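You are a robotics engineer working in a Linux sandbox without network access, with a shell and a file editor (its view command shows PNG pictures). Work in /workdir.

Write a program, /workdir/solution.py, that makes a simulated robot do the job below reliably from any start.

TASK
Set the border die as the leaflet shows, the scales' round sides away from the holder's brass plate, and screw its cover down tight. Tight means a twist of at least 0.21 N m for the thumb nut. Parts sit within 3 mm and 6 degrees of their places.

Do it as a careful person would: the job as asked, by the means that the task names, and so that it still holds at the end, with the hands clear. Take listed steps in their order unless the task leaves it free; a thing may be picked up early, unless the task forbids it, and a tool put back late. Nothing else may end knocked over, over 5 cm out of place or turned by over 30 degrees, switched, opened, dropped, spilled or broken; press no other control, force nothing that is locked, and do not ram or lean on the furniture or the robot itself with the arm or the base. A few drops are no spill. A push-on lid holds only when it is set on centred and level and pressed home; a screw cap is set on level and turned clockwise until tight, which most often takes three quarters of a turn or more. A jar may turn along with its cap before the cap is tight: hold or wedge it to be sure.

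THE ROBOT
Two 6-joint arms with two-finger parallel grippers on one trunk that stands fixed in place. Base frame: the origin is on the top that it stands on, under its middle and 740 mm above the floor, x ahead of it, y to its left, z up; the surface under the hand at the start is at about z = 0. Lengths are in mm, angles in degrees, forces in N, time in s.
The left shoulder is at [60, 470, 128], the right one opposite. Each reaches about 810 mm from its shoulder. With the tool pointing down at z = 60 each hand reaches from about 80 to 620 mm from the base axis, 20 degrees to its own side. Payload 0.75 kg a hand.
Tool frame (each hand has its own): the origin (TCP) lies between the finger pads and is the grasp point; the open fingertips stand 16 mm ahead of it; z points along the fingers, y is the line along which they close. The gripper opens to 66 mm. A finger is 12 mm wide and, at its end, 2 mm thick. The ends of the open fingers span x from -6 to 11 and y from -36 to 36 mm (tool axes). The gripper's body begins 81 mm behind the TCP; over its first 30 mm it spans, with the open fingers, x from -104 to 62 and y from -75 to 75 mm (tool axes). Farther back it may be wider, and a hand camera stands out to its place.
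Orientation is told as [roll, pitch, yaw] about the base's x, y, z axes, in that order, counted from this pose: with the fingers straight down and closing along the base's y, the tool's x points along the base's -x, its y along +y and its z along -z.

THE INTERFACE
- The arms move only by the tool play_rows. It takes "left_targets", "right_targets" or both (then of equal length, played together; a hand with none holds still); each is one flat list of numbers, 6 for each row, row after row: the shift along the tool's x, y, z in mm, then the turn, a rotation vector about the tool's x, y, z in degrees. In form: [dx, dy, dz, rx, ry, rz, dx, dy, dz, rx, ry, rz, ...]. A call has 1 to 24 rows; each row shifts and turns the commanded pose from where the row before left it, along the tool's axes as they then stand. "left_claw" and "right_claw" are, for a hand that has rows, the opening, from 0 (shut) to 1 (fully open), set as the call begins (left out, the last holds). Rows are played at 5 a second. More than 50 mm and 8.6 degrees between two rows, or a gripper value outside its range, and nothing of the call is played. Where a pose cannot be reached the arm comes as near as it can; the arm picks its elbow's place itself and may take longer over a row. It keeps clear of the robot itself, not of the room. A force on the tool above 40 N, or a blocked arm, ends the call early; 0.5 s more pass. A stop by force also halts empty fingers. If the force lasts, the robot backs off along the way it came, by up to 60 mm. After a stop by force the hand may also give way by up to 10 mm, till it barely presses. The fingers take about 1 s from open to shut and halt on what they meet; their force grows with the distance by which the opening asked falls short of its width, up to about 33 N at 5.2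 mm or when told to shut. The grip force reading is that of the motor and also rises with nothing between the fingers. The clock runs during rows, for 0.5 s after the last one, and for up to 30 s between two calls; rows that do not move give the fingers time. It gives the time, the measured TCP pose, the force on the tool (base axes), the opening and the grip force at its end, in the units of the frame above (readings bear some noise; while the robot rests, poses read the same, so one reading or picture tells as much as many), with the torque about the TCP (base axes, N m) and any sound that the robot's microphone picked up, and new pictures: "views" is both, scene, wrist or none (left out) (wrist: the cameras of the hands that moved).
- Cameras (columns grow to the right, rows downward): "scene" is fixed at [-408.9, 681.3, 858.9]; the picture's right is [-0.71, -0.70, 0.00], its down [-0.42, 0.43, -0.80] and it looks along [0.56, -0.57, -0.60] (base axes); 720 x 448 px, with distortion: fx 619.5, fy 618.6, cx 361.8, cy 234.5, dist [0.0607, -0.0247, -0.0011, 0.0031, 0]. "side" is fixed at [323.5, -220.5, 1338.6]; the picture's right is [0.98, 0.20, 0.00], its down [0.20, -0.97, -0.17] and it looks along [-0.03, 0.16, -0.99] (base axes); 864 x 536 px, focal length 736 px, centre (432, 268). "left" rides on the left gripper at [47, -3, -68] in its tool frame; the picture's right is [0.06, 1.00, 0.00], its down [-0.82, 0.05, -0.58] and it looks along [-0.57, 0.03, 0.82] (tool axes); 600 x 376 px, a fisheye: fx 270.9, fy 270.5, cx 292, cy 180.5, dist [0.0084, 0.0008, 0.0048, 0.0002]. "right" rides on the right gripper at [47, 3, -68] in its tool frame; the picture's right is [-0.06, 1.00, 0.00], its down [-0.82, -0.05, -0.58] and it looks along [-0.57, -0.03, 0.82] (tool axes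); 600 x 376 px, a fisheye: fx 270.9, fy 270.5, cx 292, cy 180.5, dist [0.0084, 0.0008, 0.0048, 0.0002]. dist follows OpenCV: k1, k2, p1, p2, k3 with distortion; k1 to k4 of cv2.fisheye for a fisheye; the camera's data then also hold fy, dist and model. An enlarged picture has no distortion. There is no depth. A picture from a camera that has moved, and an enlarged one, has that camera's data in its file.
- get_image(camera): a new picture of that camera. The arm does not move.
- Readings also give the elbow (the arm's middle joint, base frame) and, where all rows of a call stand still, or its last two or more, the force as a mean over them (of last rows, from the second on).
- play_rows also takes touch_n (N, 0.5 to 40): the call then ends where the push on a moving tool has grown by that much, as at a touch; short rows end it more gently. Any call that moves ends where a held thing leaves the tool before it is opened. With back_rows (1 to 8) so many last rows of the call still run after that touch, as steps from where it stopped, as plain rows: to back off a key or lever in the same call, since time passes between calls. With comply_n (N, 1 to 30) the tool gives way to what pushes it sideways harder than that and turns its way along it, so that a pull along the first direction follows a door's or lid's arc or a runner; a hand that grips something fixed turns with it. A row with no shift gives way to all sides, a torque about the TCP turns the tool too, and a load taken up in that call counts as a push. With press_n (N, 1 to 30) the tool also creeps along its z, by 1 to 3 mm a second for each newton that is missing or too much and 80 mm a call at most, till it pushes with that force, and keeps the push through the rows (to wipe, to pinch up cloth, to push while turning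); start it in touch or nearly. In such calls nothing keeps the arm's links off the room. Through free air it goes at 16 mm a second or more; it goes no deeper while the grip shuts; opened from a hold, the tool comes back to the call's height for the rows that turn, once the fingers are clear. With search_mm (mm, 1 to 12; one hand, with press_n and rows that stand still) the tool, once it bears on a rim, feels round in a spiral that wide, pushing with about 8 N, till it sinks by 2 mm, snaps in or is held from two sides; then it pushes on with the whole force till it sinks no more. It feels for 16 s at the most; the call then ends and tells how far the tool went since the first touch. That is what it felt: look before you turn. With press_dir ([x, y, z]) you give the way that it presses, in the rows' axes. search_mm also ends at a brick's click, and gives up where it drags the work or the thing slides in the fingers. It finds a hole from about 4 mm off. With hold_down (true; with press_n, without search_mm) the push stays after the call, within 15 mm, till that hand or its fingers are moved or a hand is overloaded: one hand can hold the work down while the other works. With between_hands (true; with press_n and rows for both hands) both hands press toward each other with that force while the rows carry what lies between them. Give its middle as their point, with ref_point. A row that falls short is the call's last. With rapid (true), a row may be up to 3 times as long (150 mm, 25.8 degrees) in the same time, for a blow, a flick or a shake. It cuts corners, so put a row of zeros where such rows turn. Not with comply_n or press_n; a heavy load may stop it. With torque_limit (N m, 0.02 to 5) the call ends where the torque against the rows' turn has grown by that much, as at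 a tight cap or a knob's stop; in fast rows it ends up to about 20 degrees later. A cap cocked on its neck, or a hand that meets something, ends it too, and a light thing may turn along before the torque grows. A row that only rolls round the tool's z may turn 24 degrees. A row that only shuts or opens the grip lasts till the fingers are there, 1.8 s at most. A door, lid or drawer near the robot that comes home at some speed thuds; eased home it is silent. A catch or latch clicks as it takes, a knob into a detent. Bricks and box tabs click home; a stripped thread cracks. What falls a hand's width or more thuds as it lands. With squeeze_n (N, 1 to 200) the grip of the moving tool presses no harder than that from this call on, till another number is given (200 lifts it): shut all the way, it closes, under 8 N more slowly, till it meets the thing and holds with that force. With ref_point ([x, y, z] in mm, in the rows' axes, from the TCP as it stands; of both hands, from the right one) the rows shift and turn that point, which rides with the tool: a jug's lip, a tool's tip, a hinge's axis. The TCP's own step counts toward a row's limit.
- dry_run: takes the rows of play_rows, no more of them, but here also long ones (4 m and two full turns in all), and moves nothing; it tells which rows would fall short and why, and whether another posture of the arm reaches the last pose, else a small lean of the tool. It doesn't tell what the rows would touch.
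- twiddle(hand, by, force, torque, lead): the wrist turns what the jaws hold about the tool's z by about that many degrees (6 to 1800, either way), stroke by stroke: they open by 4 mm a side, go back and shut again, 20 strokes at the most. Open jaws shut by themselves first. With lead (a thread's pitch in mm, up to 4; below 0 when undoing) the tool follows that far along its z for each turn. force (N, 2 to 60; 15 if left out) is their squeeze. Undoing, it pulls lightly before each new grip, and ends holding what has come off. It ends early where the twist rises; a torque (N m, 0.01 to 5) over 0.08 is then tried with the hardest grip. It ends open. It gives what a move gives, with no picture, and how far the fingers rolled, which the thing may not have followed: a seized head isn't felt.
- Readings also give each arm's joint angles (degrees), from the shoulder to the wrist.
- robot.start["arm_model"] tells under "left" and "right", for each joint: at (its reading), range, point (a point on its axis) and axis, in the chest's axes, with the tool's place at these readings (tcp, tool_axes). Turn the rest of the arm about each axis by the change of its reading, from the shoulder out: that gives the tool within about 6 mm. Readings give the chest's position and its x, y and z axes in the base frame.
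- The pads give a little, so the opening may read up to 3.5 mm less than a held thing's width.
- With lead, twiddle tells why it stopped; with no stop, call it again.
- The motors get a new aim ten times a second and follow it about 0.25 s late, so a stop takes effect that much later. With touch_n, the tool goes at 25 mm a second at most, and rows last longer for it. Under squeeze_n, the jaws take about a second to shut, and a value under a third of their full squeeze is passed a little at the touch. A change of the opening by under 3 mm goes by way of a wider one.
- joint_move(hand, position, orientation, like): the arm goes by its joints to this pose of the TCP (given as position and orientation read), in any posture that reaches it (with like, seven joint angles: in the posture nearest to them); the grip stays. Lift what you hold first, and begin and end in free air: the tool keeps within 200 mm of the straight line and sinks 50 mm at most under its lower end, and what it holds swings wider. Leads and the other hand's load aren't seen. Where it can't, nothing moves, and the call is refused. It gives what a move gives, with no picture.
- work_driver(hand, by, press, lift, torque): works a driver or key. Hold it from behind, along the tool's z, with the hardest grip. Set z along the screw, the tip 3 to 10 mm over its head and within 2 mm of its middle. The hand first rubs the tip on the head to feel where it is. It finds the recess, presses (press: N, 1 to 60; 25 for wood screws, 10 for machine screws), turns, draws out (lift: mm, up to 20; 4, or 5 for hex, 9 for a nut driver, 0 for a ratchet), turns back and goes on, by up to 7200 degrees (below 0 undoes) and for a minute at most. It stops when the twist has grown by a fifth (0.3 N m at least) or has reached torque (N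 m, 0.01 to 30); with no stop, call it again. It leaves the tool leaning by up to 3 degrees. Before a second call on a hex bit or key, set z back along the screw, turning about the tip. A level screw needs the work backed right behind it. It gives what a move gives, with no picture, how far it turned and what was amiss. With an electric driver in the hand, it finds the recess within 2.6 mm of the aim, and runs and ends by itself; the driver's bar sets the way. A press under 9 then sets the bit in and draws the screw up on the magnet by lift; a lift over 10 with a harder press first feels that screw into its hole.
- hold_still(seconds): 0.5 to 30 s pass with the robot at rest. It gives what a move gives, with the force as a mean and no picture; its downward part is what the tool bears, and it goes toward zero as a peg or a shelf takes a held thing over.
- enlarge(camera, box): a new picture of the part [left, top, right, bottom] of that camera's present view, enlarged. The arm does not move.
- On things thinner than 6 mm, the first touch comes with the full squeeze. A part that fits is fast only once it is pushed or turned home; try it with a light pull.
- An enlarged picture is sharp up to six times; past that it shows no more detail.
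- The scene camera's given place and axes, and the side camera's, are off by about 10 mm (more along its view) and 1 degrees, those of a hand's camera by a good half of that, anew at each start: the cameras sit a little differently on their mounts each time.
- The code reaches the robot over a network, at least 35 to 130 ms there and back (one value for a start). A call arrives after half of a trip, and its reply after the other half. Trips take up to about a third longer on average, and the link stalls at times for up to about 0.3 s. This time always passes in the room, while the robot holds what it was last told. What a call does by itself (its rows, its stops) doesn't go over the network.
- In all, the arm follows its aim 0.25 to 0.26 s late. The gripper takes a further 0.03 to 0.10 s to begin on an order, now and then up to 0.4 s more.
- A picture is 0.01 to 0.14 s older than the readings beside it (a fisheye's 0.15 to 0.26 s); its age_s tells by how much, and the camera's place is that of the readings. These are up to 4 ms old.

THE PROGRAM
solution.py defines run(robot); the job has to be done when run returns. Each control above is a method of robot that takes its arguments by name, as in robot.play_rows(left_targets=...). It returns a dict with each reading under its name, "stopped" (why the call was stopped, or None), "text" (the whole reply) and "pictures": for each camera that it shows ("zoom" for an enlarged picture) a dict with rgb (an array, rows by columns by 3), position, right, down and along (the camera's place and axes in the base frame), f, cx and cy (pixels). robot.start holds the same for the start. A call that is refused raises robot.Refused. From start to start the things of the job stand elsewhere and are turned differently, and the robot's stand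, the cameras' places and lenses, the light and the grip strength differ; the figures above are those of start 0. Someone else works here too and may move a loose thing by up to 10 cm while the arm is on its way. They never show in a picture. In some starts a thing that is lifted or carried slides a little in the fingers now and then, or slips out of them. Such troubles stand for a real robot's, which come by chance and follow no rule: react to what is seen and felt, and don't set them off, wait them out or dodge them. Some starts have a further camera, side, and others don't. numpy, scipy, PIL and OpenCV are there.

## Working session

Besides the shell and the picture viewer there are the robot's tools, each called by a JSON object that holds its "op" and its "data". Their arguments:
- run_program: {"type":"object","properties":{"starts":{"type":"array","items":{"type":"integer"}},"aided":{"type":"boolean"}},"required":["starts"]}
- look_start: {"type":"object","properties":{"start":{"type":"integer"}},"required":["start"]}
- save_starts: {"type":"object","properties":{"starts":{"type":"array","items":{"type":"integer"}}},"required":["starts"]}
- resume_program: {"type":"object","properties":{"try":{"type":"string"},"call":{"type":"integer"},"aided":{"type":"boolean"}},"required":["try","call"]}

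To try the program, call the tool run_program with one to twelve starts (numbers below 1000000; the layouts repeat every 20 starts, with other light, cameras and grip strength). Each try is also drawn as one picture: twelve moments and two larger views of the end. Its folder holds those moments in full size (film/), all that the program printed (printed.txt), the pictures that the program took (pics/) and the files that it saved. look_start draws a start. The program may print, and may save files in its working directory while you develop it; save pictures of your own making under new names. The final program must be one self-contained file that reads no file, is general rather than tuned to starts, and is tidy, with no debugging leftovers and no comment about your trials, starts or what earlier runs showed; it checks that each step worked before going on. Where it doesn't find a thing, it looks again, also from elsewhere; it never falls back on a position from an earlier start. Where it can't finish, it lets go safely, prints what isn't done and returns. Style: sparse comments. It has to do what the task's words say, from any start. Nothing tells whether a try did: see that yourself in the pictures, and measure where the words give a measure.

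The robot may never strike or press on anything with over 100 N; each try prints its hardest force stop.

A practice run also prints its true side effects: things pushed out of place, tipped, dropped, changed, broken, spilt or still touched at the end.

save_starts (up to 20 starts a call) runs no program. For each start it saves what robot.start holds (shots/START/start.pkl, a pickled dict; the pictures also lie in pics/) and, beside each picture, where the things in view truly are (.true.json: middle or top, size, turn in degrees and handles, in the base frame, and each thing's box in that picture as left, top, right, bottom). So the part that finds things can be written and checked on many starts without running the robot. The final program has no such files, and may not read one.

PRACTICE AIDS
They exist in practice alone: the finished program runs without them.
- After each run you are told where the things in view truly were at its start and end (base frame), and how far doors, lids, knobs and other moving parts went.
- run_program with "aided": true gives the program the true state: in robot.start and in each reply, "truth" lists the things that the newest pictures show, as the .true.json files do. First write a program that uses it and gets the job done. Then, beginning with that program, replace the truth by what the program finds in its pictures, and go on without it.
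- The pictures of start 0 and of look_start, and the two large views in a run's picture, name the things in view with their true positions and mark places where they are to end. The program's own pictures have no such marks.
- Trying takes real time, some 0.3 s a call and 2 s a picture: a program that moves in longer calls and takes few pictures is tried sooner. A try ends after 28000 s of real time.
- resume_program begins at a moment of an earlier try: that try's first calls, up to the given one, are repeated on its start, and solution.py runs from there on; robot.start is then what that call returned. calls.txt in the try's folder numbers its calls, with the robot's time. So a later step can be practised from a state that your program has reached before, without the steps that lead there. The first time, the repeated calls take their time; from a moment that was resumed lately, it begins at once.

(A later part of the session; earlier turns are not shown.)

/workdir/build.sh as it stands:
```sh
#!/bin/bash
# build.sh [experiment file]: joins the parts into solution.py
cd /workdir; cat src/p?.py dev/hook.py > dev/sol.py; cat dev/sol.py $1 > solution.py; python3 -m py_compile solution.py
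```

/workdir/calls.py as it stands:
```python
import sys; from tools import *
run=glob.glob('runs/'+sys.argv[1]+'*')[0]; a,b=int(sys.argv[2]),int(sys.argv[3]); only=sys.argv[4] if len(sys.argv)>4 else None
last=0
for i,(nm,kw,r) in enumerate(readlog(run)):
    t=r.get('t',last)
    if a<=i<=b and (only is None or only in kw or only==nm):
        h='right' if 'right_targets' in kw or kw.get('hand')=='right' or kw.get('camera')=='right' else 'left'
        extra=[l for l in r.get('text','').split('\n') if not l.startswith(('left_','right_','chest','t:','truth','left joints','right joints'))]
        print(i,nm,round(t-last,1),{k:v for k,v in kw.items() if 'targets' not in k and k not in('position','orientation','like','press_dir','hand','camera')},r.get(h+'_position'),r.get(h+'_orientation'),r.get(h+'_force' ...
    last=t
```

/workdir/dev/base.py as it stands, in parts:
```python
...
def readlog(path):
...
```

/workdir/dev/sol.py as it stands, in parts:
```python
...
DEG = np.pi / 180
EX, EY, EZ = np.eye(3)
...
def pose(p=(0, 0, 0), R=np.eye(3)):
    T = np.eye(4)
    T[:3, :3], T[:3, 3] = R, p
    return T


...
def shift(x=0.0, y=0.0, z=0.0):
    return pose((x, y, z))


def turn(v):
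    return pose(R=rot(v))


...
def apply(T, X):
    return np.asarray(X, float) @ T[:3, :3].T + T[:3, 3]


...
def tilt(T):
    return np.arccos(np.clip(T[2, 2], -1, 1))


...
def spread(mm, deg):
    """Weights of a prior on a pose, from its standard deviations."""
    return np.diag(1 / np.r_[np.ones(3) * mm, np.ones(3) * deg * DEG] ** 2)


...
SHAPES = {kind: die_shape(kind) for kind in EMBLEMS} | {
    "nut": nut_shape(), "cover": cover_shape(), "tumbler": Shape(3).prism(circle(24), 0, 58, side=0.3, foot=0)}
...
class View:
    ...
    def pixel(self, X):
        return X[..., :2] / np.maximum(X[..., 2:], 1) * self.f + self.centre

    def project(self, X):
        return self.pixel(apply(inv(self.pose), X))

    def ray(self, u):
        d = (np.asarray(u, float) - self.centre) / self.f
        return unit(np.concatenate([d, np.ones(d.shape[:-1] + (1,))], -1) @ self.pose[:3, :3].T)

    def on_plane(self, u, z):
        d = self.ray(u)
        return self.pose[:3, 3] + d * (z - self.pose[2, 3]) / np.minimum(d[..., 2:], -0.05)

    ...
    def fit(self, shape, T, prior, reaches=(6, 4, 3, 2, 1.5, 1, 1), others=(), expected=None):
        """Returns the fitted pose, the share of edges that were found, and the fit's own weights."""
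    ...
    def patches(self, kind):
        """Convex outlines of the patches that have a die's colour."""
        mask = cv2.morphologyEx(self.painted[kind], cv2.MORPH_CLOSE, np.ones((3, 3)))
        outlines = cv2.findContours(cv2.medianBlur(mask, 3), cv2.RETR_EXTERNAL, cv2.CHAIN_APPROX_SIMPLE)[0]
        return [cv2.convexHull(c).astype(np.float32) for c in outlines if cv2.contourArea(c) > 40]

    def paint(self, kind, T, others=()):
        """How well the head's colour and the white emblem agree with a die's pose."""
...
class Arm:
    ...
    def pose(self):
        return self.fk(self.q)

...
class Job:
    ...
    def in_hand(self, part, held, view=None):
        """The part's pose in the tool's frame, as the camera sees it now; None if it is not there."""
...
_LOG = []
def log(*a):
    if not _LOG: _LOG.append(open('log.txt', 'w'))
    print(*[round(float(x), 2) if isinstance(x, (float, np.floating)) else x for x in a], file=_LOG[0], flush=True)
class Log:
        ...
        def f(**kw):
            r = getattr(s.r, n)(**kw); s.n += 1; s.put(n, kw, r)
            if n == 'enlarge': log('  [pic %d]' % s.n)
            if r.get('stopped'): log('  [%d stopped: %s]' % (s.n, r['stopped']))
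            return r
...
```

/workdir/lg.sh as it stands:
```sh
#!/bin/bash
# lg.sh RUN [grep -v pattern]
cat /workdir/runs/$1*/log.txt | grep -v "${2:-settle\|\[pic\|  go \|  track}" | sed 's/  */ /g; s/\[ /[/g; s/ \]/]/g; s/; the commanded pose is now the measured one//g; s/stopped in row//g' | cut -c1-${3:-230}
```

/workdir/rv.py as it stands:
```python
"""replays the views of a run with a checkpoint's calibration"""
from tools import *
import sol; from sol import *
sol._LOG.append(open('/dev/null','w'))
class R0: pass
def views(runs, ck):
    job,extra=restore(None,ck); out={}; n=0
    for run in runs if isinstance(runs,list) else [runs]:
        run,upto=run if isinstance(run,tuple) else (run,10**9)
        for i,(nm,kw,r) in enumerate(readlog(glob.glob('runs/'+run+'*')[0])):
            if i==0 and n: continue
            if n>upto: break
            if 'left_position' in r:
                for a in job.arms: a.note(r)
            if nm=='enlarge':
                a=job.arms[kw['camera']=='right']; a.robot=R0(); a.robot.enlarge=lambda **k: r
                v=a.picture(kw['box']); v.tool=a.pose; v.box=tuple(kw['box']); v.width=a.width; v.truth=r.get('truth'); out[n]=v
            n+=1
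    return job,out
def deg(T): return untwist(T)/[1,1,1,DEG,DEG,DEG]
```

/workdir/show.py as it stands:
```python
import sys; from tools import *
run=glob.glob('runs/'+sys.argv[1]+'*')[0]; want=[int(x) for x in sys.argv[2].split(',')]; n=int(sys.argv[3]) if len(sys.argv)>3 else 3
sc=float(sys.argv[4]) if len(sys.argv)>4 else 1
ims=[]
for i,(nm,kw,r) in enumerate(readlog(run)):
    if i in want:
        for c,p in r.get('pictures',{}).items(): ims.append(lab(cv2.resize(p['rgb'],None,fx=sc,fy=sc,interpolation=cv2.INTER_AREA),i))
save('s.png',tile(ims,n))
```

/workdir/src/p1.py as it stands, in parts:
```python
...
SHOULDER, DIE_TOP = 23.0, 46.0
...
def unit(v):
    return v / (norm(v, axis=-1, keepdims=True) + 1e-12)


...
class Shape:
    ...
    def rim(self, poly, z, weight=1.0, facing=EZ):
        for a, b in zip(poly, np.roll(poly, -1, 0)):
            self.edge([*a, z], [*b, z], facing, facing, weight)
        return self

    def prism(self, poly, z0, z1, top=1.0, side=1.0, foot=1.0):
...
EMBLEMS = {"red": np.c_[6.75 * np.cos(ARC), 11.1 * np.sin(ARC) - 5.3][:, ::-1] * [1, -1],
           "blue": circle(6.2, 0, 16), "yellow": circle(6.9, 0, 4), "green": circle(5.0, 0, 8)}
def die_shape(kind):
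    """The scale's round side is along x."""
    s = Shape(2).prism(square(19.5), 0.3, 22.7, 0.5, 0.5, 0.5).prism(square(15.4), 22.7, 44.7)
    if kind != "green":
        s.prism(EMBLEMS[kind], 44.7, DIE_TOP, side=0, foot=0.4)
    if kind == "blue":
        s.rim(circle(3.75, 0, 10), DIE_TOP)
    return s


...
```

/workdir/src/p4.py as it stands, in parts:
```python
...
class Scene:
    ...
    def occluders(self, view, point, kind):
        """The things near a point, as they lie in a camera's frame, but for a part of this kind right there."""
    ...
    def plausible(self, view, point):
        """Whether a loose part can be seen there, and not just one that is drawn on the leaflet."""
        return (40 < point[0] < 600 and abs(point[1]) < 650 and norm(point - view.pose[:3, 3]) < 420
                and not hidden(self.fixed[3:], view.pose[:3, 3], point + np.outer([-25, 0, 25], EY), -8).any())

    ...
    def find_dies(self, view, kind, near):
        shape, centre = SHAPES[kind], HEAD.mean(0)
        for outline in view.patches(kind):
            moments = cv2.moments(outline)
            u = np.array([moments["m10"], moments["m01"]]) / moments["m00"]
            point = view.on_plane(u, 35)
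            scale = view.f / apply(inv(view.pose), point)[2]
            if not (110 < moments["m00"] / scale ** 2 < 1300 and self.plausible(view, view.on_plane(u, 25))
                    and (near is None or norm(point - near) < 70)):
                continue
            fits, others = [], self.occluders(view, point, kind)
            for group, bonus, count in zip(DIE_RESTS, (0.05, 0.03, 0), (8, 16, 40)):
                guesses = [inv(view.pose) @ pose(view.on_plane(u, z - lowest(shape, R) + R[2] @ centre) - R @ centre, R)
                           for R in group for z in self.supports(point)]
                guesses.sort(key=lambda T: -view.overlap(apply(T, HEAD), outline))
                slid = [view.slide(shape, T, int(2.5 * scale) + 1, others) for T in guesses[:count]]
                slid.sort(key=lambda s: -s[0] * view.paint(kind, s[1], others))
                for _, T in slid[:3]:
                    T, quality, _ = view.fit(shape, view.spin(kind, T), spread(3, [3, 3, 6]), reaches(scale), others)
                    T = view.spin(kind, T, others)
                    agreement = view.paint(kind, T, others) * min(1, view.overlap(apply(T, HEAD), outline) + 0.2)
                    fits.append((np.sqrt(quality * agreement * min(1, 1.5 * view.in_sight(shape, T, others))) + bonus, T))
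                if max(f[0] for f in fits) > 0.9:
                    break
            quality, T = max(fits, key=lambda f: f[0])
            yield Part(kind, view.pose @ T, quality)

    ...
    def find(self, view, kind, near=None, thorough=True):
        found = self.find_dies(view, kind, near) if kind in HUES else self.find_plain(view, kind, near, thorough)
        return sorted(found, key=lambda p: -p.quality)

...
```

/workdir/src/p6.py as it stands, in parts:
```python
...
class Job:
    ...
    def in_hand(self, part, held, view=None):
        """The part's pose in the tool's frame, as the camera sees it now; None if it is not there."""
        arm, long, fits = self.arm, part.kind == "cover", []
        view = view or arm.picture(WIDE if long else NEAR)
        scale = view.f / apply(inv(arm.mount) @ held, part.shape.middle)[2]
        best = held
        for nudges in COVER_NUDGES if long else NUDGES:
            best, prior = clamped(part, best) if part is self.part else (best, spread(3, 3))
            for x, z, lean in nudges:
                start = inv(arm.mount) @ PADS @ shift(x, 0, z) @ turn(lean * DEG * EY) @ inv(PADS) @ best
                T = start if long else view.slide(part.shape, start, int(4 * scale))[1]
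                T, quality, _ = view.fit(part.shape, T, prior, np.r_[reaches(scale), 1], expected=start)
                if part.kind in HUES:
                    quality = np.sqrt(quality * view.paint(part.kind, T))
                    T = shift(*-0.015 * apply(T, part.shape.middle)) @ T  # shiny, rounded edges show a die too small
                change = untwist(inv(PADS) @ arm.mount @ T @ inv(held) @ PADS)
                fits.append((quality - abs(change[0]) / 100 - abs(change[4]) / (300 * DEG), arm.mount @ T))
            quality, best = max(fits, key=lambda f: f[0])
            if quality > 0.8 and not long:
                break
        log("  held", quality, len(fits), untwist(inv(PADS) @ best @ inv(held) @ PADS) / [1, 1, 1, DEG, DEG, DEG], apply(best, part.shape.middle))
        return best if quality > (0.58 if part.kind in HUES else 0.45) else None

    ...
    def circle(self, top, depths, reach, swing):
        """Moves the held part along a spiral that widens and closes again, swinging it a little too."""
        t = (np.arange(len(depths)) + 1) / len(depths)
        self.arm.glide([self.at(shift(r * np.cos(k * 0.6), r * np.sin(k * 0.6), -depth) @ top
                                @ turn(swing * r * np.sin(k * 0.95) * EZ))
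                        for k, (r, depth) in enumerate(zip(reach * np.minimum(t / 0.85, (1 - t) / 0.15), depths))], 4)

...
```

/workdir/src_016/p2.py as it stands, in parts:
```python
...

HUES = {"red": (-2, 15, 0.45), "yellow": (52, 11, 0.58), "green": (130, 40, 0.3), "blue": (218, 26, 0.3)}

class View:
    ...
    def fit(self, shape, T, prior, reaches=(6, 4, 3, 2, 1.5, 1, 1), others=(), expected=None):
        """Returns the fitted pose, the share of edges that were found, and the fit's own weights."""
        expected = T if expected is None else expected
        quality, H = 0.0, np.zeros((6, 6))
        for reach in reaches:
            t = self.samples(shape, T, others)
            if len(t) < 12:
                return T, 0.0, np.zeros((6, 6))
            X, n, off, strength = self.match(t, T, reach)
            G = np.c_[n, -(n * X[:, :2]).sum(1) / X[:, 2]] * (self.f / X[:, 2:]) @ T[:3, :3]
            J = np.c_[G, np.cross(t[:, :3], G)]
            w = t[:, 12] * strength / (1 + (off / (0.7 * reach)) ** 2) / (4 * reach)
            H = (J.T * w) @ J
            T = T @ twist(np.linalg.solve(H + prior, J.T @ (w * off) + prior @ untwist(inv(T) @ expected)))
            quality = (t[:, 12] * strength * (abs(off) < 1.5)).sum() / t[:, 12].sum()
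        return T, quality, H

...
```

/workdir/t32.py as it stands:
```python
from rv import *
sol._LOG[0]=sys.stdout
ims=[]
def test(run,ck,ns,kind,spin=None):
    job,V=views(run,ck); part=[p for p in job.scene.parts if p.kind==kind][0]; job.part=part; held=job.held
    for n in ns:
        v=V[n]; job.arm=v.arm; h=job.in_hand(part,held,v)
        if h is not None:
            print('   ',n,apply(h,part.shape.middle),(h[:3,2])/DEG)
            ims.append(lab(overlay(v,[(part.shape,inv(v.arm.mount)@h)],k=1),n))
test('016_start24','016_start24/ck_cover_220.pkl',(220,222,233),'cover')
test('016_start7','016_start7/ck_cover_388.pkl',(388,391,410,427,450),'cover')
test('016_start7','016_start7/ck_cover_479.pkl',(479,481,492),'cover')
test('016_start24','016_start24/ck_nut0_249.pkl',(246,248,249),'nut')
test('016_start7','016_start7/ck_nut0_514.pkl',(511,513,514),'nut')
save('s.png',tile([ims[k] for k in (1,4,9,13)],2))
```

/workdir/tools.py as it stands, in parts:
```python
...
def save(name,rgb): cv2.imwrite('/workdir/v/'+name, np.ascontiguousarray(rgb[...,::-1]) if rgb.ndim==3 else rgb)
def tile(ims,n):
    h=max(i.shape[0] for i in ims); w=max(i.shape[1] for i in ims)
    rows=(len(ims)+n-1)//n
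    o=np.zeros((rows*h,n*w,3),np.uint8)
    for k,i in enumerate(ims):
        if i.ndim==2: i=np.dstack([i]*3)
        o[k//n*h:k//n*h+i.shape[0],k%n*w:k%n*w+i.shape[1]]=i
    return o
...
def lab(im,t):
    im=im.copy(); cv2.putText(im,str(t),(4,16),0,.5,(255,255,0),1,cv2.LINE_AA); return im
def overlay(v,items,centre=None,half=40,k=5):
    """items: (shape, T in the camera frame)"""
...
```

{"op": "resume_program", "data": {"try": "016_start24", "call": 249, "aided": true}}

```text
start 24: the program crashed; ended at 656 s after 54 calls; force stops 0; side effects: none; picture: runs/021_start24/film.png
truly, at the start (base frame, mm): red scale die middle [211.0, -77.0, 35.0], turned 126.0 degrees; blue ring die middle [351.0, 136.0, 35.0], turned -7.0 degrees; green star die middle [436.0, -185.0, 35.0], turned 121.0 degrees; yellow diamond die middle [214.0, 217.0, 35.0], turned 103.0 degrees; blue ring die middle [328.0, -188.0, 35.0], turned 164.0 degrees; red scale die middle [241.0, 171.0, 35.0], turned 68.0 degrees; slotted cover middle [402.0, 30.0, 25.0], turned -90.0 degrees; thumb nut middle [355.0, 210.0, 25.0], turned -145.0 degrees; thumb nut middle [454.0, -258.0, 13.0], turned 102.0 degrees; die holder middle [294.0, 30.0, 42.0], turned -90.0 degrees; cream work board middle [320.0, 30.0, 10.0], turned -90.0 degrees; tumbler middle [306.0, -332.0, 29.0], turned -90.0 degrees; tumbler middle [225.0, -332.0, 29.0], turned -90.0 degrees; border die leaflet middle [575.0, 73.0, 133.0], turned -93.0 degrees; tumbler middle [306.0, -413.0, 29.0], turned -90.0 degrees; tumbler middle [225.0, -413.0, 29.0], turned -90.0 degrees
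truly, at the end (base frame, mm): red scale die middle [295.0, -34.0, 45.0], turned -90.0 degrees; blue ring die middle [295.0, 70.0, 45.0], turned 0.0 degrees; green star die middle [295.0, 44.0, 45.0], turned 90.0 degrees; yellow diamond die middle [295.0, 17.0, 45.0], turned -180.0 degrees; blue ring die middle [295.0, -8.0, 45.0], turned -180.0 degrees; red scale die middle [295.0, 95.0, 45.0], turned -90.0 degrees; slotted cover middle [295.0, 31.0, 49.0], turned -90.0 degrees; thumb nut middle [295.0, 128.0, 67.0], turned 123.0 degrees; thumb nut middle [453.0, -265.0, 13.0], turned 100.0 degrees; tumbler middle [306.0, -332.0, 29.0], turned -90.0 degrees; tumbler middle [306.0, -413.0, 29.0], turned -90.0 degrees; tumbler middle [225.0, -332.0, 29.0], turned -90.0 degrees; tumbler middle [225.0, -413.0, 29.0], turned -90.0 degrees; tumbler middle [306.0, -494.0, 29.0], turned -90.0 degrees; unfinished tray middle [375.0, 525.0, 21.0], turned -150.0 degrees; cream work board middle [320.0, 30.0, 10.0], turned -90.0 degrees
Traceback (most recent call last):
  File "solution.py", line 1692, in run
    log('==',s.__name__,k,job.arm.reply['t']); s(k); see()
                                               ~^^^
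  File "solution.py", line 1540, in set_nut
    place = self.fetch("nut", shift(0, STUDS[stud], NUT_SEAT + THREAD), range(0, 360, 30))
  File "solution.py", line 1429, in fetch
    self.pick(part, move.grip)
    ~~~~~~~~~^^^^^^^^^^^^^^^^^
  File "solution.py", line 1379, in pick
    arm.glide([shift(z=30) @ arm.pose], 10, 1.0)
    ~~~~~~~~~^^^^^^^^^^^^^^^^^^^^^^^^^^^^^^^^^^^
  File "solution.py", line 630, in glide
    return self.follow(path[1:], mm, learn, **options)
           ~~~~~~~~~~~^^^^^^^^^^^^^^^^^^^^^^^^^^^^^^^^
  File "solution.py", line 615, in follow
    stopped = self.play(aims + [aims[-1]] * 2 + [(aims[-1] + rest) / 2, rest, rest], **options)
  File "solution.py", line 596, in play
    raise Trouble("a part slipped out of the fingers")
<run_path>.Trouble: a part slipped out of the fingers
```

```bash
cd /workdir && ./lg.sh 021 '\[pic\|settle\|  go\|track' 300; cat runs/021*/printed.txt | tail
```

```text
 held 0.75 17 [1.16 -0.07 -1.54 0.83 -0.42 -0.04] [1.39 -0.09 15.26]
 holder [0. 1.03 -0.21 0.08 0.13 -0.03]
 depth [-0.25 -0.46 -9.75 -0.1 0.02 -0.09] [-1.1, 1.6, -2.1]
 depth [-0.25 -0.46 0.65 -0.1 0.02 -0.09] [-1.2, 0.8, 1.2]
 holder [-0.31 -0.61 0.33 -0.16 0.03 0.04]
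SITS nut 0.9 [0.09 0.06 -0.33 0.1 0.02 -0.] 0.99
 truth [('slot', 49.0, -90.0, 0, [44.0, 53.0]), ('thum', 73.0, -83.0, 0, [60.0, 86.0]), ([294.0, 30.0, 42.0], -90.0)]
== run_down 0 547.0
 holder [0.06 -0.01 0.05 -0.17 0.02 0.01]
 stroke 47.48 [-0.45 0.85 -0.1] [-0.08, -0.12, 0.11]
 stroke 46.35 [-0.35 0.85 0.52] [-0.06, -0.09, 0.1]
 stroke 45.23 [-0.45 0.75 1.55] [-0.06, -0.04, 0.1]
 stroke 44.1 [0.72 0.31 0.99] [-0.01, 0.14, 0.1]
 stroke 42.98 [0.21 0.41 1.22] [-0.14, 0.06, 0.15]
 stroke 41.92 [0.69 0.3 0.66] [-0.05, 0.15, 0.14]
 truth [('slot', 49.0, -90.0, 0, [44.0, 53.0]), ('thum', 67.0, 123.0, 0, [54.0, 80.0]), ([294.0, 30.0, 42.0], -90.0)]
== set_nut 1 631.5
plan nut right 1.3 0 True [294.63 -65.89 60.75] 0.0
 look nut 0.78 [-0.34 0.49 1.86] 0.0 0.0
plan nut right 0.11 0 True [294.63 -65.89 60.75] 0.0
 held 0.77 17 [-0.22 -0.24 0.45 0.25 1.17 -0.11] [-0.15 0.45 19.37]
 grip 28.7 33.1
 [303 stopped:  11 (right hand): the held thing left the tool]
    arm.glide([shift(z=30) @ arm.pose], 10, 1.0)
    ~~~~~~~~~^^^^^^^^^^^^^^^^^^^^^^^^^^^^^^^^^^^
  File "solution.py", line 630, in glide
    return self.follow(path[1:], mm, learn, **options)
           ~~~~~~~~~~~^^^^^^^^^^^^^^^^^^^^^^^^^^^^^^^^
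  File "solution.py", line 615, in follow
    stopped = self.play(aims + [aims[-1]] * 2 + [(aims[-1] + rest) / 2, rest, rest], **options)
  File "solution.py", line 596, in play
    raise Trouble("a part slipped out of the fingers")
<run_path>.Trouble: a part slipped out of the fingers
```

```bash
cd /workdir && python3 calls.py 021 46 54 && python3 - <<'E'
from tools import *
L=readlog('runs/021_start24')
for i in range(46,55):
    r=L[i][2]
    print(i,r.get('right_gripper_force'),[(t['centre'],t['tilt']) for t in r.get('truth',[]) if t['name']=='thumb nut' and t['centre'][1]<-100])
print(L[54][2]['text'][:900])
E
python3 show.py 021 47,49,50,51,52 2 0.9
```

```text
46 play_rows 2.6 {'left_claw': 1.0} [283.5, 414.9, 272.8] [-2.7, 0.4, 0.9] [-0.2, 1.2, -0.5] 66.1 
47 play_rows 4.0 {'right_claw': 0.8106060606060606} [452.6, -258.4, 79.0] [-0.6, 1.3, 0.8] [-2.8, -2.0, -1.5] 53.9 
48 enlarge 0.0 {'box': [150, 0, 450, 188]} None None None None 
49 play_rows 2.9 {'right_claw': 0.6439393939393939} [456.2, -257.2, 63.4] [-0.4, 0.5, 0.5] [3.2, 2.0, -0.3] 42.9 
50 play_rows 1.8 {} [454.1, -259.0, 62.8] [-0.5, 1.2, 0.6] [0.9, 0.2, -1.0] 42.9 
51 play_rows 3.1 {'touch_n': 8} [454.1, -259.8, 32.4] [-0.6, 1.0, 0.6] [-1.9, -0.9, -0.2] 42.9 
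52 enlarge 0.0 {'box': [180, 0, 420, 190]} None None None None 
53 play_rows 1.7 {'right_claw': 0.0} [454.2, -259.6, 32.4] [-0.5, 0.9, 0.6] [-1.9, -1.9, 0.1] 28.7 
54 play_rows 3.1 {} [454.7, -259.4, 59.7] [-0.5, 0.9, 0.6] [1.6, 1.2, -0.4] 0.0 stopped in row 11 (right hand): the held thing left the tool; the commanded pose is now the measured one
46 0.0 [([454.0, -258.0, 13.0], 0)]
47 0.1 [([454.0, -258.0, 13.0], 0)]
48 None [([454.0, -258.0, 13.0], 0)]
49 0.1 [([454.0, -258.0, 13.0], 0)]
50 0.1 [([454.0, -258.0, 13.0], 0)]
51 0.0 [([454.0, -258.0, 13.0], 0)]
52 None [([454.0, -258.0, 13.0], 0)]
53 33.1 [([454.0, -258.0, 13.0], 1)]
54 22.6 [([453.0, -265.0, 13.0], 0)]
t: 656.5
left_position: [283.5, 414.9, 273.3]
left_orientation: [-2.7, 0.3, 1.0]
left_force: [1.5, -0.7, 0.1]
left_torque: [-0.01, -0.04, -0.07]
left_width: 66.1
left_gripper_force: 0.1
left_joint angles: [11.5, -23.9, 0.0, 105.0, 2.7, 98.7, 12.9]
left_elbow: [-6.0, 483.0, 425.9]
right_position: [454.7, -259.4, 59.7]
right_orientation: [-0.5, 0.9, 0.6]
right_force: [1.6, 1.2, -0.4]
right_torque: [-0.02, 0.06, 0.02]
right_width: 0.0
right_gripper_force: 22.6
right_joint angles: [28.1, 23.8, 0.0, 89.6, -0.1, 67.7, 27.4]
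right_elbow: [215.1, -387.0, 378.0]
right joints allow a turn about the tool's z of: [140.0, -200.0]
chest position: [0.0, 0.0, 128.0]
chest axes: [[1.0, 0.0, 0.0], [0.0, 1.0, 0.0], [0.0, 0.0, 1.0]]
stopped in row 11 (right hand): the held thing left the tool; the commanded pose is now the measured one
```

View /workdir/v/s.png

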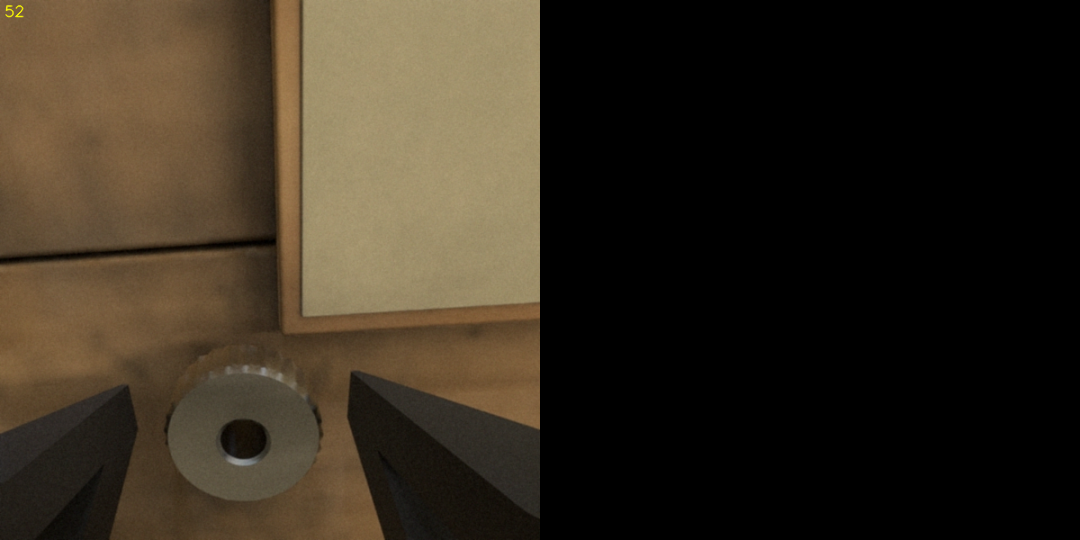

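```bash
cd /workdir && ./lg.sh 016_start7 '\[pic\|settle\|  go\|track\|depth' | sed -n '/checkpoint step1/,/checkpoint step2/p' | cut -c1-150 | head -90; grep -c . runs/016_start7/log.txt
```

```text
== checkpoint step1 140 cpu 24.12
plan green right 1.74 0 True [288.14 42.54 21.88] 0.0
 look green 0.94 [0.22 0.58 11.04] 0.0 55.21
plan green right 0.54 0 True [288.14 42.54 21.88] 0.0
 held 0.9 1 [0.86 0.31 -1.54 -0.26 -1.2 0.54]
 held 0.89 1 [0.44 -0.2 0.15 -0.16 -1.13 0.39]
 grip 15.1 33.0
 held 0.87 1 [-0.27 0.28 0.6 0.65 -0.33 0.25]
 [152 stopped:  9 (right hand): the held thing left the tool]
TROUBLE a part slipped out of the fingers
 holder [-0.65 -0.2 -0.49 0.39 0.43 -0.07]
found cover 0.87 [395.95 29.16 24.69] 0.0 0.25
found red 0.98 [176.73 -16.92 23.63] 0.0 -48.43
found blue 0.85 [346.89 -200.56 35.13] 0.0 68.16
found green 0.94 [152.14 -240.47 10.45] 91.76 -69.3
found yellow 0.93 [213.52 232.49 24.56] 0.0 52.63
found tumbler 0.65 [220.15 -411.1 28.77] 0.0 0.35
found nut 0.85 [160.13 236.03 9.38] 0.0 0.0
found nut 0.8 [171.27 -105.52 10.59] 0.0 0.0
plan green right 14.33 45 False [220. 30. 12.] 0.0
TROUBLE the green part is not where it was
 holder [0.25 0.2 0.23 0.42 0.23 0.03]
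found cover 0.89 [395.43 29.76 23.3] 0.0 0.16
found red 0.98 [176.81 -16.66 23.36] 0.0 -47.65
found blue 0.87 [347.15 -200.38 35.06] 0.0 68.4
found yellow 0.91 [213.22 232.5 24.47] 0.0 52.34
found tumbler 0.65 [219.4 -410.98 28.98] 0.0 0.52
found nut 0.86 [160.28 233.33 8.63] 0.0 0.0
found nut 0.79 [170.99 -105.79 10.67] 0.0 0.0
missing ['green']
 holder [0.56 -0.05 0.23 0.46 0.42 0.05]
found cover 0.88 [395.43 29.76 23.3] 0.0 0.16
found red 0.99 [176.47 -16.69 23.02] 0.0 -49.61
found blue 0.93 [347.99 -200.98 35.03] 0.0 67.01
found yellow 0.98 [213.2 234.41 35.01] 0.0 56.99
found tumbler 0.76 [300.34 -333.65 30.03] 0.0 0.01
found tumbler 0.74 [218.56 -329.53 28.31] 0.0 -0.23
found tumbler 0.71 [297.43 -412.94 30.17] 0.0 0.14
found tumbler 0.64 [219.4 -410.98 28.98] 0.0 0.52
found nut 0.91 [162.37 234.3 10.96] 0.0 0.0
found nut 0.73 [170.99 -105.79 10.67] 0.0 0.0
missing ['green']
 holder [0.01 0. 0.01 0.46 0.41 -0.]
found cover 0.91 [395.35 29.49 24.2] 0.0 0.17
found red 0.99 [176.47 -16.69 23.02] 0.0 -49.61
found blue 0.93 [347.99 -200.98 35.03] 0.0 67.01
found yellow 0.98 [213.2 234.41 35.01] 0.0 56.99
found tumbler 0.75 [218.56 -329.53 28.31] 0.0 -0.23
found tumbler 0.74 [300.34 -333.65 30.03] 0.0 0.01
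found tumbler 0.73 [296.03 -411.65 30.11] 0.0 0.21
found tumbler 0.67 [219.4 -410.98 28.98] 0.0 0.52
found nut 0.91 [162.37 234.3 10.96] 0.0 0.0
found nut 0.76 [172.84 -106.68 11.19] 0.0 0.0
missing ['green']
found cover 0.91 [395.35 29.49 24.2] 0.0 0.17
found red 0.99 [176.47 -16.69 23.02] 0.0 -49.61
found blue 0.93 [347.99 -200.98 35.03] 0.0 67.01
found green 0.95 [151.7 -240.77 10.35] 91.72 -69.27
found yellow 0.98 [213.2 234.41 35.01] 0.0 56.99
found tumbler 0.75 [218.56 -329.53 28.31] 0.0 -0.23
found tumbler 0.74 [300.34 -333.65 30.03] 0.0 0.01
found tumbler 0.73 [296.03 -411.65 30.11] 0.0 0.21
found tumbler 0.67 [219.4 -410.98 28.98] 0.0 0.52
found nut 0.91 [162.37 234.3 10.96] 0.0 0.0
found nut 0.76 [172.84 -106.68 11.19] 0.0 0.0
plan green right 14.46 45 False [220. 30. 12.] 0.0
 look green 0.67 [0.55 -0.79 0.96] 91.85 -76.38
plan green right 12.56 45 False [220. 30. 12.] 0.0
 held 0.81 6 [1.29 0.81 -2.06 -4.15 2.86 -3.2]
 held 0.68 7 [-0.9 -1.01 -0.46 -0.33 6.04 -1.54]
 grip 15.1 33.2
 held 0.69 7 [-4.14 0.58 5.58 -0.25 24.45 -2.05]
 held 0.76 7 [-0.05 -0.2 0.32 -1.44 -5.13 0.99]
 down [0.25 0. 1.32 -0.24 -0.02 -0.13]
plan green left 1.29 0 True [288.3 42.5 21.85] 0.0
 look green 0.94 [-1.49 -13.04 -1.57] 0.0 0.86
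plan green left 0.09 0 True [288.3 42.5 21.85] 0.0
 held 0.86 1 [0.5 -0.53 -1.18 -0.07 -0.42 1.71]
 grip 15.1 32.5
 held 0.8 7 [-0.54 -0.11 0.76 -0.38 0.11 -0.46]
 held 0.79 7 [0.59 -0.23 -0.36 -0.81 -1.4 -0.14]
 holder [-0.04 -0.1 0.24 -0.1 -0.06 0.02]
 held 0.78 7 [0.45 0.18 -0.79 1.78 1.53 0.95]
 holder [-0.08 0.25 0.01 -0.18 0.16 0.11]
 holder [0.18 -0.06 -0.26 -0.17 -0.16 -0.1]
SITS green 0.92 [0.53 0.47 -0.05 0.6 -0.37 0.18] 1.0
== checkpoint step2 291 cpu 206.27
696
```

```bash
cd /workdir && grep -B1 'TROUBLE the green\|look green 0.67\|held 0.81 6\|held 0.68 7\|held 0.69 7\|held 0.76 7' runs/016_start7/log.txt | grep pic | tr '\n' ' '; cat > t36.py <<'E'
from rv import *
import re
job,V=views('016_start7','016_start7/ck_step1_140.pkl'); sc=job.scene
txt=open('runs/016_start7/log.txt').read().split('\n')
ns=[int(re.findall(r'\d+',txt[i-1])[0]) for i,l in enumerate(txt) if re.search('TROUBLE the green|look green 0.67|held 0.81 6|held 0.68 7|held 0.69 7|held 0.76 7',l) and 'pic' in txt[i-1]][:6]
sc.parts=[p for p in sc.parts if p.kind!='green']; ims=[]; S=SHAPES['green']
for n in ns:
    v=V[n]; f=sc.find(v,'green',None)
    if f:
        T=inv(v.pose)@f[0].pose; q=v.fit(S,T,spread(1,1),(1,1))[1]
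        print(n,round(f[0].quality,2),f[0].middle,tilt(f[0].pose)/DEG,q,v.paint('green',T),len(v.patches('green')))
    else: print(n,'none',[cv2.contourArea(c) for c in v.patches('green')])
    im=overlay(v,[(S,T)] if f else [],k=1); ims.append(lab(cv2.resize(im,(420,420)),n))
save('s.png',tile(ims,3))
E
python3 t36.py
```

```text
  [pic 175]   [pic 244]   [pic 247]   [pic 249]   [pic 252]   [pic 255]   [pic 508] 175 0.95 [ 151.15 -239.25   10.13] 89.89826235712779 0.8521654784360672 0.9999170233040311 1
244 0.94 [ 151.39 -239.36   10.14] 89.97385875478525 0.8268373190210416 0.9999167984537682 1
247 none [17582.0]
249 none [16704.5]
252 0.54 [ 244.12 -223.42   25.83] 89.84008609015785 0.3798054882213193 0.9714286549242797 3
255 0.4 [204.67  23.74   8.5 ] 91.4832824288478 0.5386270886583423 0.3444203237342861 2
```

View /workdir/v/s.png

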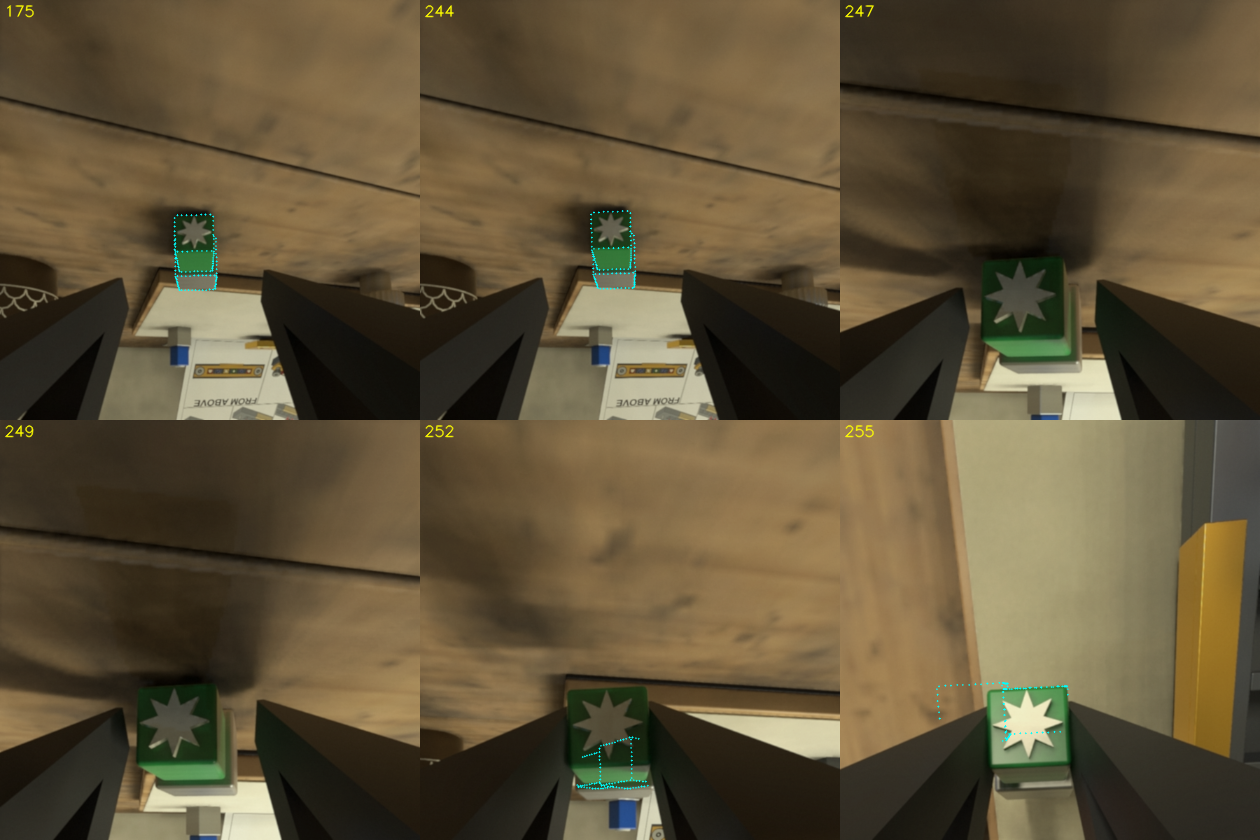

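```bash
cd /workdir && python3 - <<'E'
s=open('src/p4.py').read()
old=s[s.index('            point = view.on_plane(u, 35)'):s.index('            fits, others = [], self.occluders(view, point, kind)\n            for group')]
s=s.replace(old,'''            point, eye = view.on_plane(u, 28), view.pose[:3, 3]
            if near is not None and (ray := view.ray(u))[2] > -0.8:
                point = eye + ray * ((near - eye) @ ray)
            scale = view.f / apply(inv(view.pose), point)[2]
            heads = np.array([apply(p.pose, centre) for p in self.parts if p.place is not None and p.kind == kind])
            if not (110 < moments["m00"] / scale ** 2 < 1300 and self.plausible(view, point)
                    and (near is None or norm(point - near) < 70)
                    and (norm(view.project(heads.reshape(-1, 3)) - u, axis=1) > 10 * scale).all()):
                continue
''')
open('src/p4.py','w').write(s)
E
./build.sh; cat > t36.py <<'E'
from rv import *
sol._LOG[0]=sys.stdout
job,V=views('016_start7','016_start7/ck_step1_140.pkl'); sc=job.scene
g=[p for p in sc.parts if p.kind=='green'][0]; g.pose=pose([152,-240,0])@turn(np.pi/2*EX)@shift(0,10,-22); S=g.shape
for n in (175,244):
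    f=sc.find(V[n],'green',g.middle); print(n,[(round(p.quality,2),p.middle) for p in f])
g.pose=f[0].pose; ims=[]; job.arm=V[247].arm; job.part=None
for n in (247,249,252,255):
    v=V[n]
    if n<250: held=inv(v.tool)@g.pose
    else: job.part=g
    held=job.in_hand(g,held,v); T=inv(v.arm.mount)@held
    print(v.fit(S,T,spread(.01,.01),(1,))[1],v.paint('green',T))
    ims.append(lab(overlay(v,[(S,T)],v.pixel(apply(T,[0,0,35])),110,3),n))
save('s.png',tile(ims,2))
E
python3 t36.py
```

```text
175 [(np.float64(0.97), array([ 151.05, -239.23,   10.14]))]
244 [(np.float64(0.95), array([ 151.26, -239.4 ,   10.16]))]
  held 0.83 2 [ 0.7   0.39 -1.69  0.69  0.73 -0.14] [-3.6   1.8  19.72]
0.6917533587758281 0.9999128990260062
  held 0.88 2 [ 0.76  0.47 -1.48  0.62  0.73 -0.09] [-5.32  0.57 20.85]
0.688380640657509 0.9999130030850384
  held 0.9 2 [-0.77  1.17  0.03  5.73 -0.25  3.24] [-6.13  0.35 20.83]
0.6251594417697781 0.9479478659965351
  held 0.74 17 [-0.47 -0.48  6.93  0.19 15.95 -0.07] [-3.58 -0.16 29.62]
0.9360727758511252 0.6537848289629772
```

View /workdir/v/s.png

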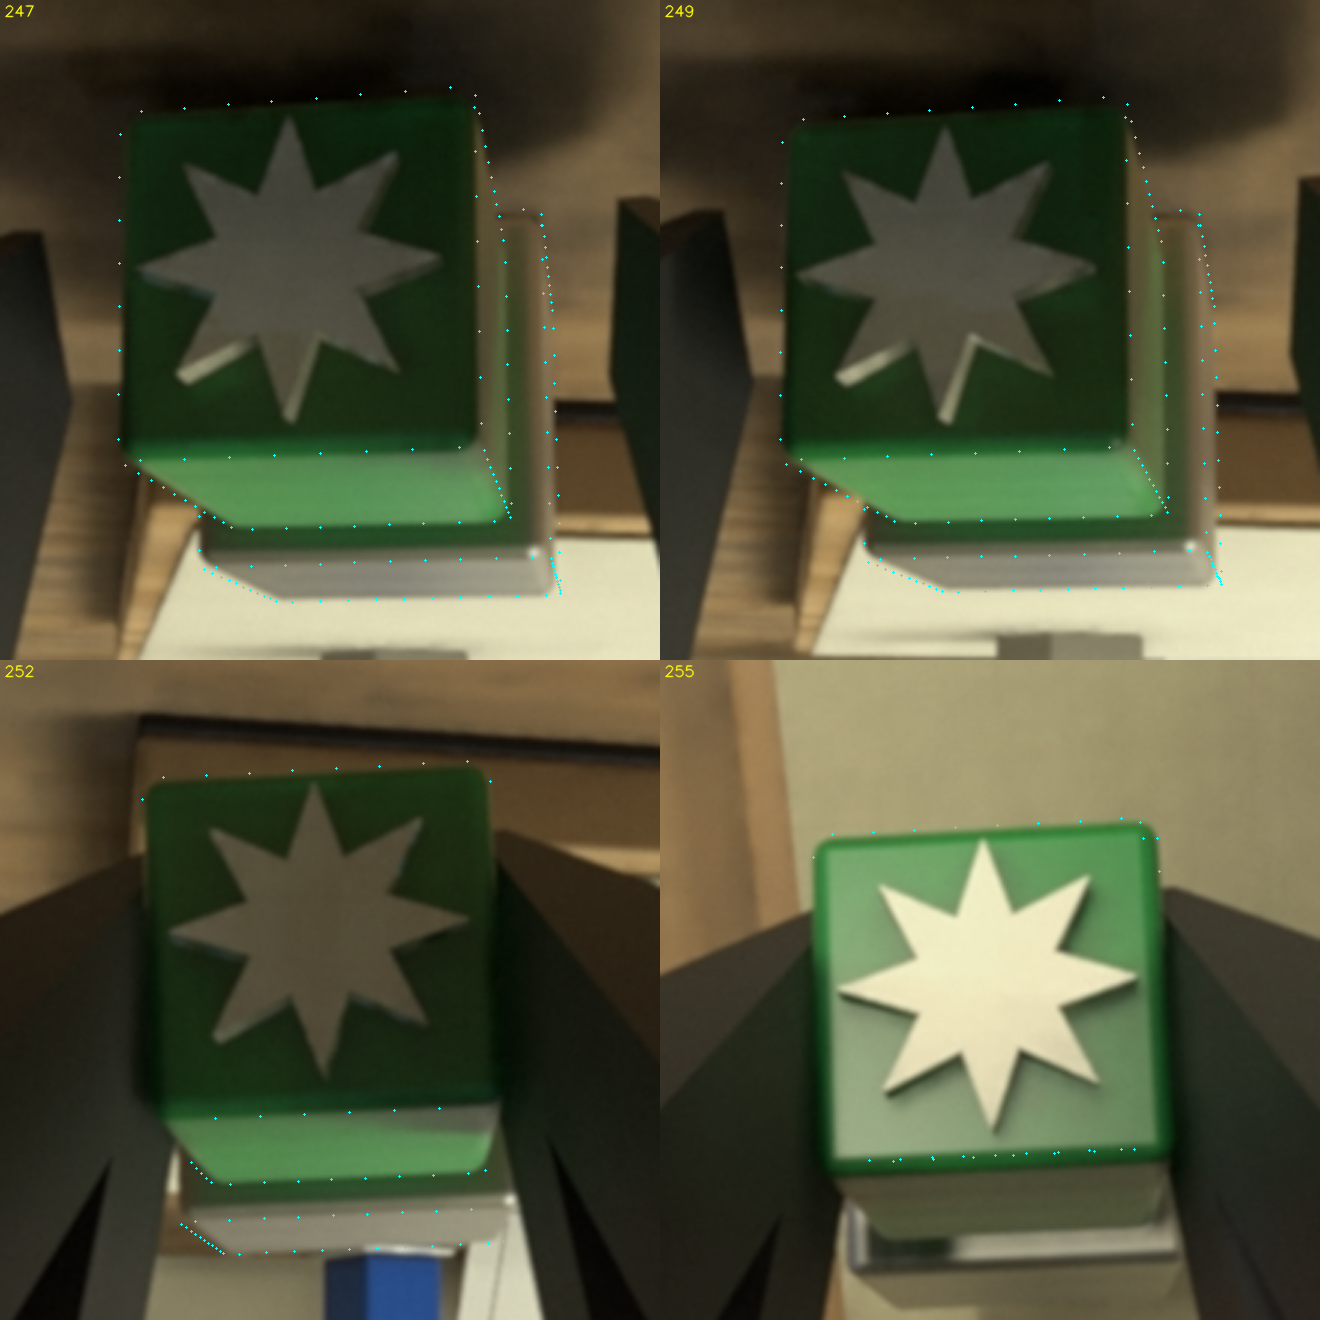

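```bash
cd /workdir && python3 - <<'E'
s=open('src/p1.py').read()
s=s.replace('''    if kind != "green":
        s.prism(EMBLEMS[kind], 44.7, DIE_TOP, side=0, foot=0.4)
''','''    if kind == "green":
        return s.rim(circle(1, 0, 16) * np.tile([[6.9], [3.3]], (8, 1)), DIE_TOP, 0.6)
    s.prism(EMBLEMS[kind], 44.7, DIE_TOP, side=0, foot=0.4)
''')
open('src/p1.py','w').write(s)
s=open('src/p2.py').read()
s=s.replace('''            quality = (t[:, 12] * strength * (abs(off) < 1.5)).sum() / t[:, 12].sum()
''','''            length = t[:, 12] * norm(np.cross(unit(X), t[:, 3:6] @ T[:3, :3].T), axis=1)
            quality = length @ (strength * (abs(off) < 1.5)) / length.sum()
''').replace('"green": (130, 40, 0.3)','"green": (130, 40, 0.23)')
open('src/p2.py','w').write(s)
s=open('src/p6.py').read()
s=s.replace('abs(change[4]) / (300 * DEG)','abs(change[4]) / (140 * DEG)').replace('(0.58 if part.kind in HUES else 0.45)','(0.5 if part.kind in HUES else 0.4)')
open('src/p6.py','w').write(s)
E
./build.sh; python3 t36.py; python3 t32.py | grep -v '^    '
```

```text
175 [(np.float64(0.95), array([ 151.08, -239.21,   10.12]))]
244 [(np.float64(0.93), array([ 151.26, -239.38,   10.15]))]
  held 0.89 2 [ 0.78  0.38 -1.87  0.6   0.79 -0.08] [-3.51  1.81 19.55]
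0.7124960264454876 0.9999128749657673
  held 0.89 2 [ 0.83  0.46 -1.63  0.6   0.8  -0.01] [-5.25  0.57 20.71]
0.6930385742017736 0.9999130167490106
  held 0.89 2 [-0.91  1.15  0.37  5.88 -0.52  3.02] [-6.24  0.33 21.  ]
0.7642251680651719 0.9032472380940312
  held 0.82 2 [-0.55 -0.1   1.38  0.04 -0.94  0.09] [-6.95  0.21 22.24]
0.6158126552771384 0.8200498779535159
  held 0.87 72 [ 0.06  0.25  0.45 -2.45 -0.53  0.09] [2.45 0.   8.08]
  held 0.85 72 [-0.39  0.22  6.78 -2.27  0.2  -0.03] [ 1.95 -0.02 14.4 ]
  held 0.66 72 [ 0.92  0.39  6.7  -2.55 -0.84  0.12] [ 3.32  0.13 14.33]
  held 0.9 72 [ 3.36 -0.04 -0.72  0.68 -0.82 -0.01] [6.34 0.05 8.16]
  held 0.86 72 [ 2.95 -0.2  -1.17  0.59 -0.26 -0.13] [ 5.91 -0.11  7.7 ]
  held 0.86 72 [ 3.02 -0.23 -0.93  0.46 -0.35 -0.37] [ 5.98 -0.15  7.95]
  held 0.9 72 [ 2.71 -0.2  -1.13  0.64  0.36 -0.37] [ 5.65 -0.11  7.74]
  held 0.83 72 [ 3.23 -0.12 -0.55  0.37 -0.09 -0.22] [ 6.18 -0.04  8.32]
  held 0.81 72 [ 0.5   0.26 -0.02  2.7  -0.25  0.1 ] [ 2.29  0.12 13.3 ]
  held 0.86 72 [0.15 0.18 3.48 2.32 0.29 0.11] [ 1.96  0.06 16.8 ]
  held 0.62 72 [-0.89  0.35  2.97  2.81  0.56  0.12] [ 0.94  0.2  16.29]
  held 0.82 17 [ 1.13 -0.09 -1.49  0.65 -0.49 -0.04] [ 1.36 -0.09 15.31]
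  held 0.84 2 [ 0.94  0.02 -1.21  0.96 -0.51 -0.02] [ 1.16 -0.01 15.59]
  held 0.76 17 [ 1.17 -0.07 -1.56  0.8  -0.4  -0.04] [ 1.41 -0.09 15.24]
  held 0.78 17 [ 1.42 -0.08 -1.71  0.37 -0.01  0.02] [ 0.47 -0.07 14.65]
  held 0.71 17 [ 1.13 -0.15 -1.41  0.46 -0.31  0.  ] [ 0.15 -0.16 14.93]
  held 0.8 2 [ 1.32 -0.15 -1.7   0.44 -0.17 -0.01] [ 0.36 -0.16 14.65]
```

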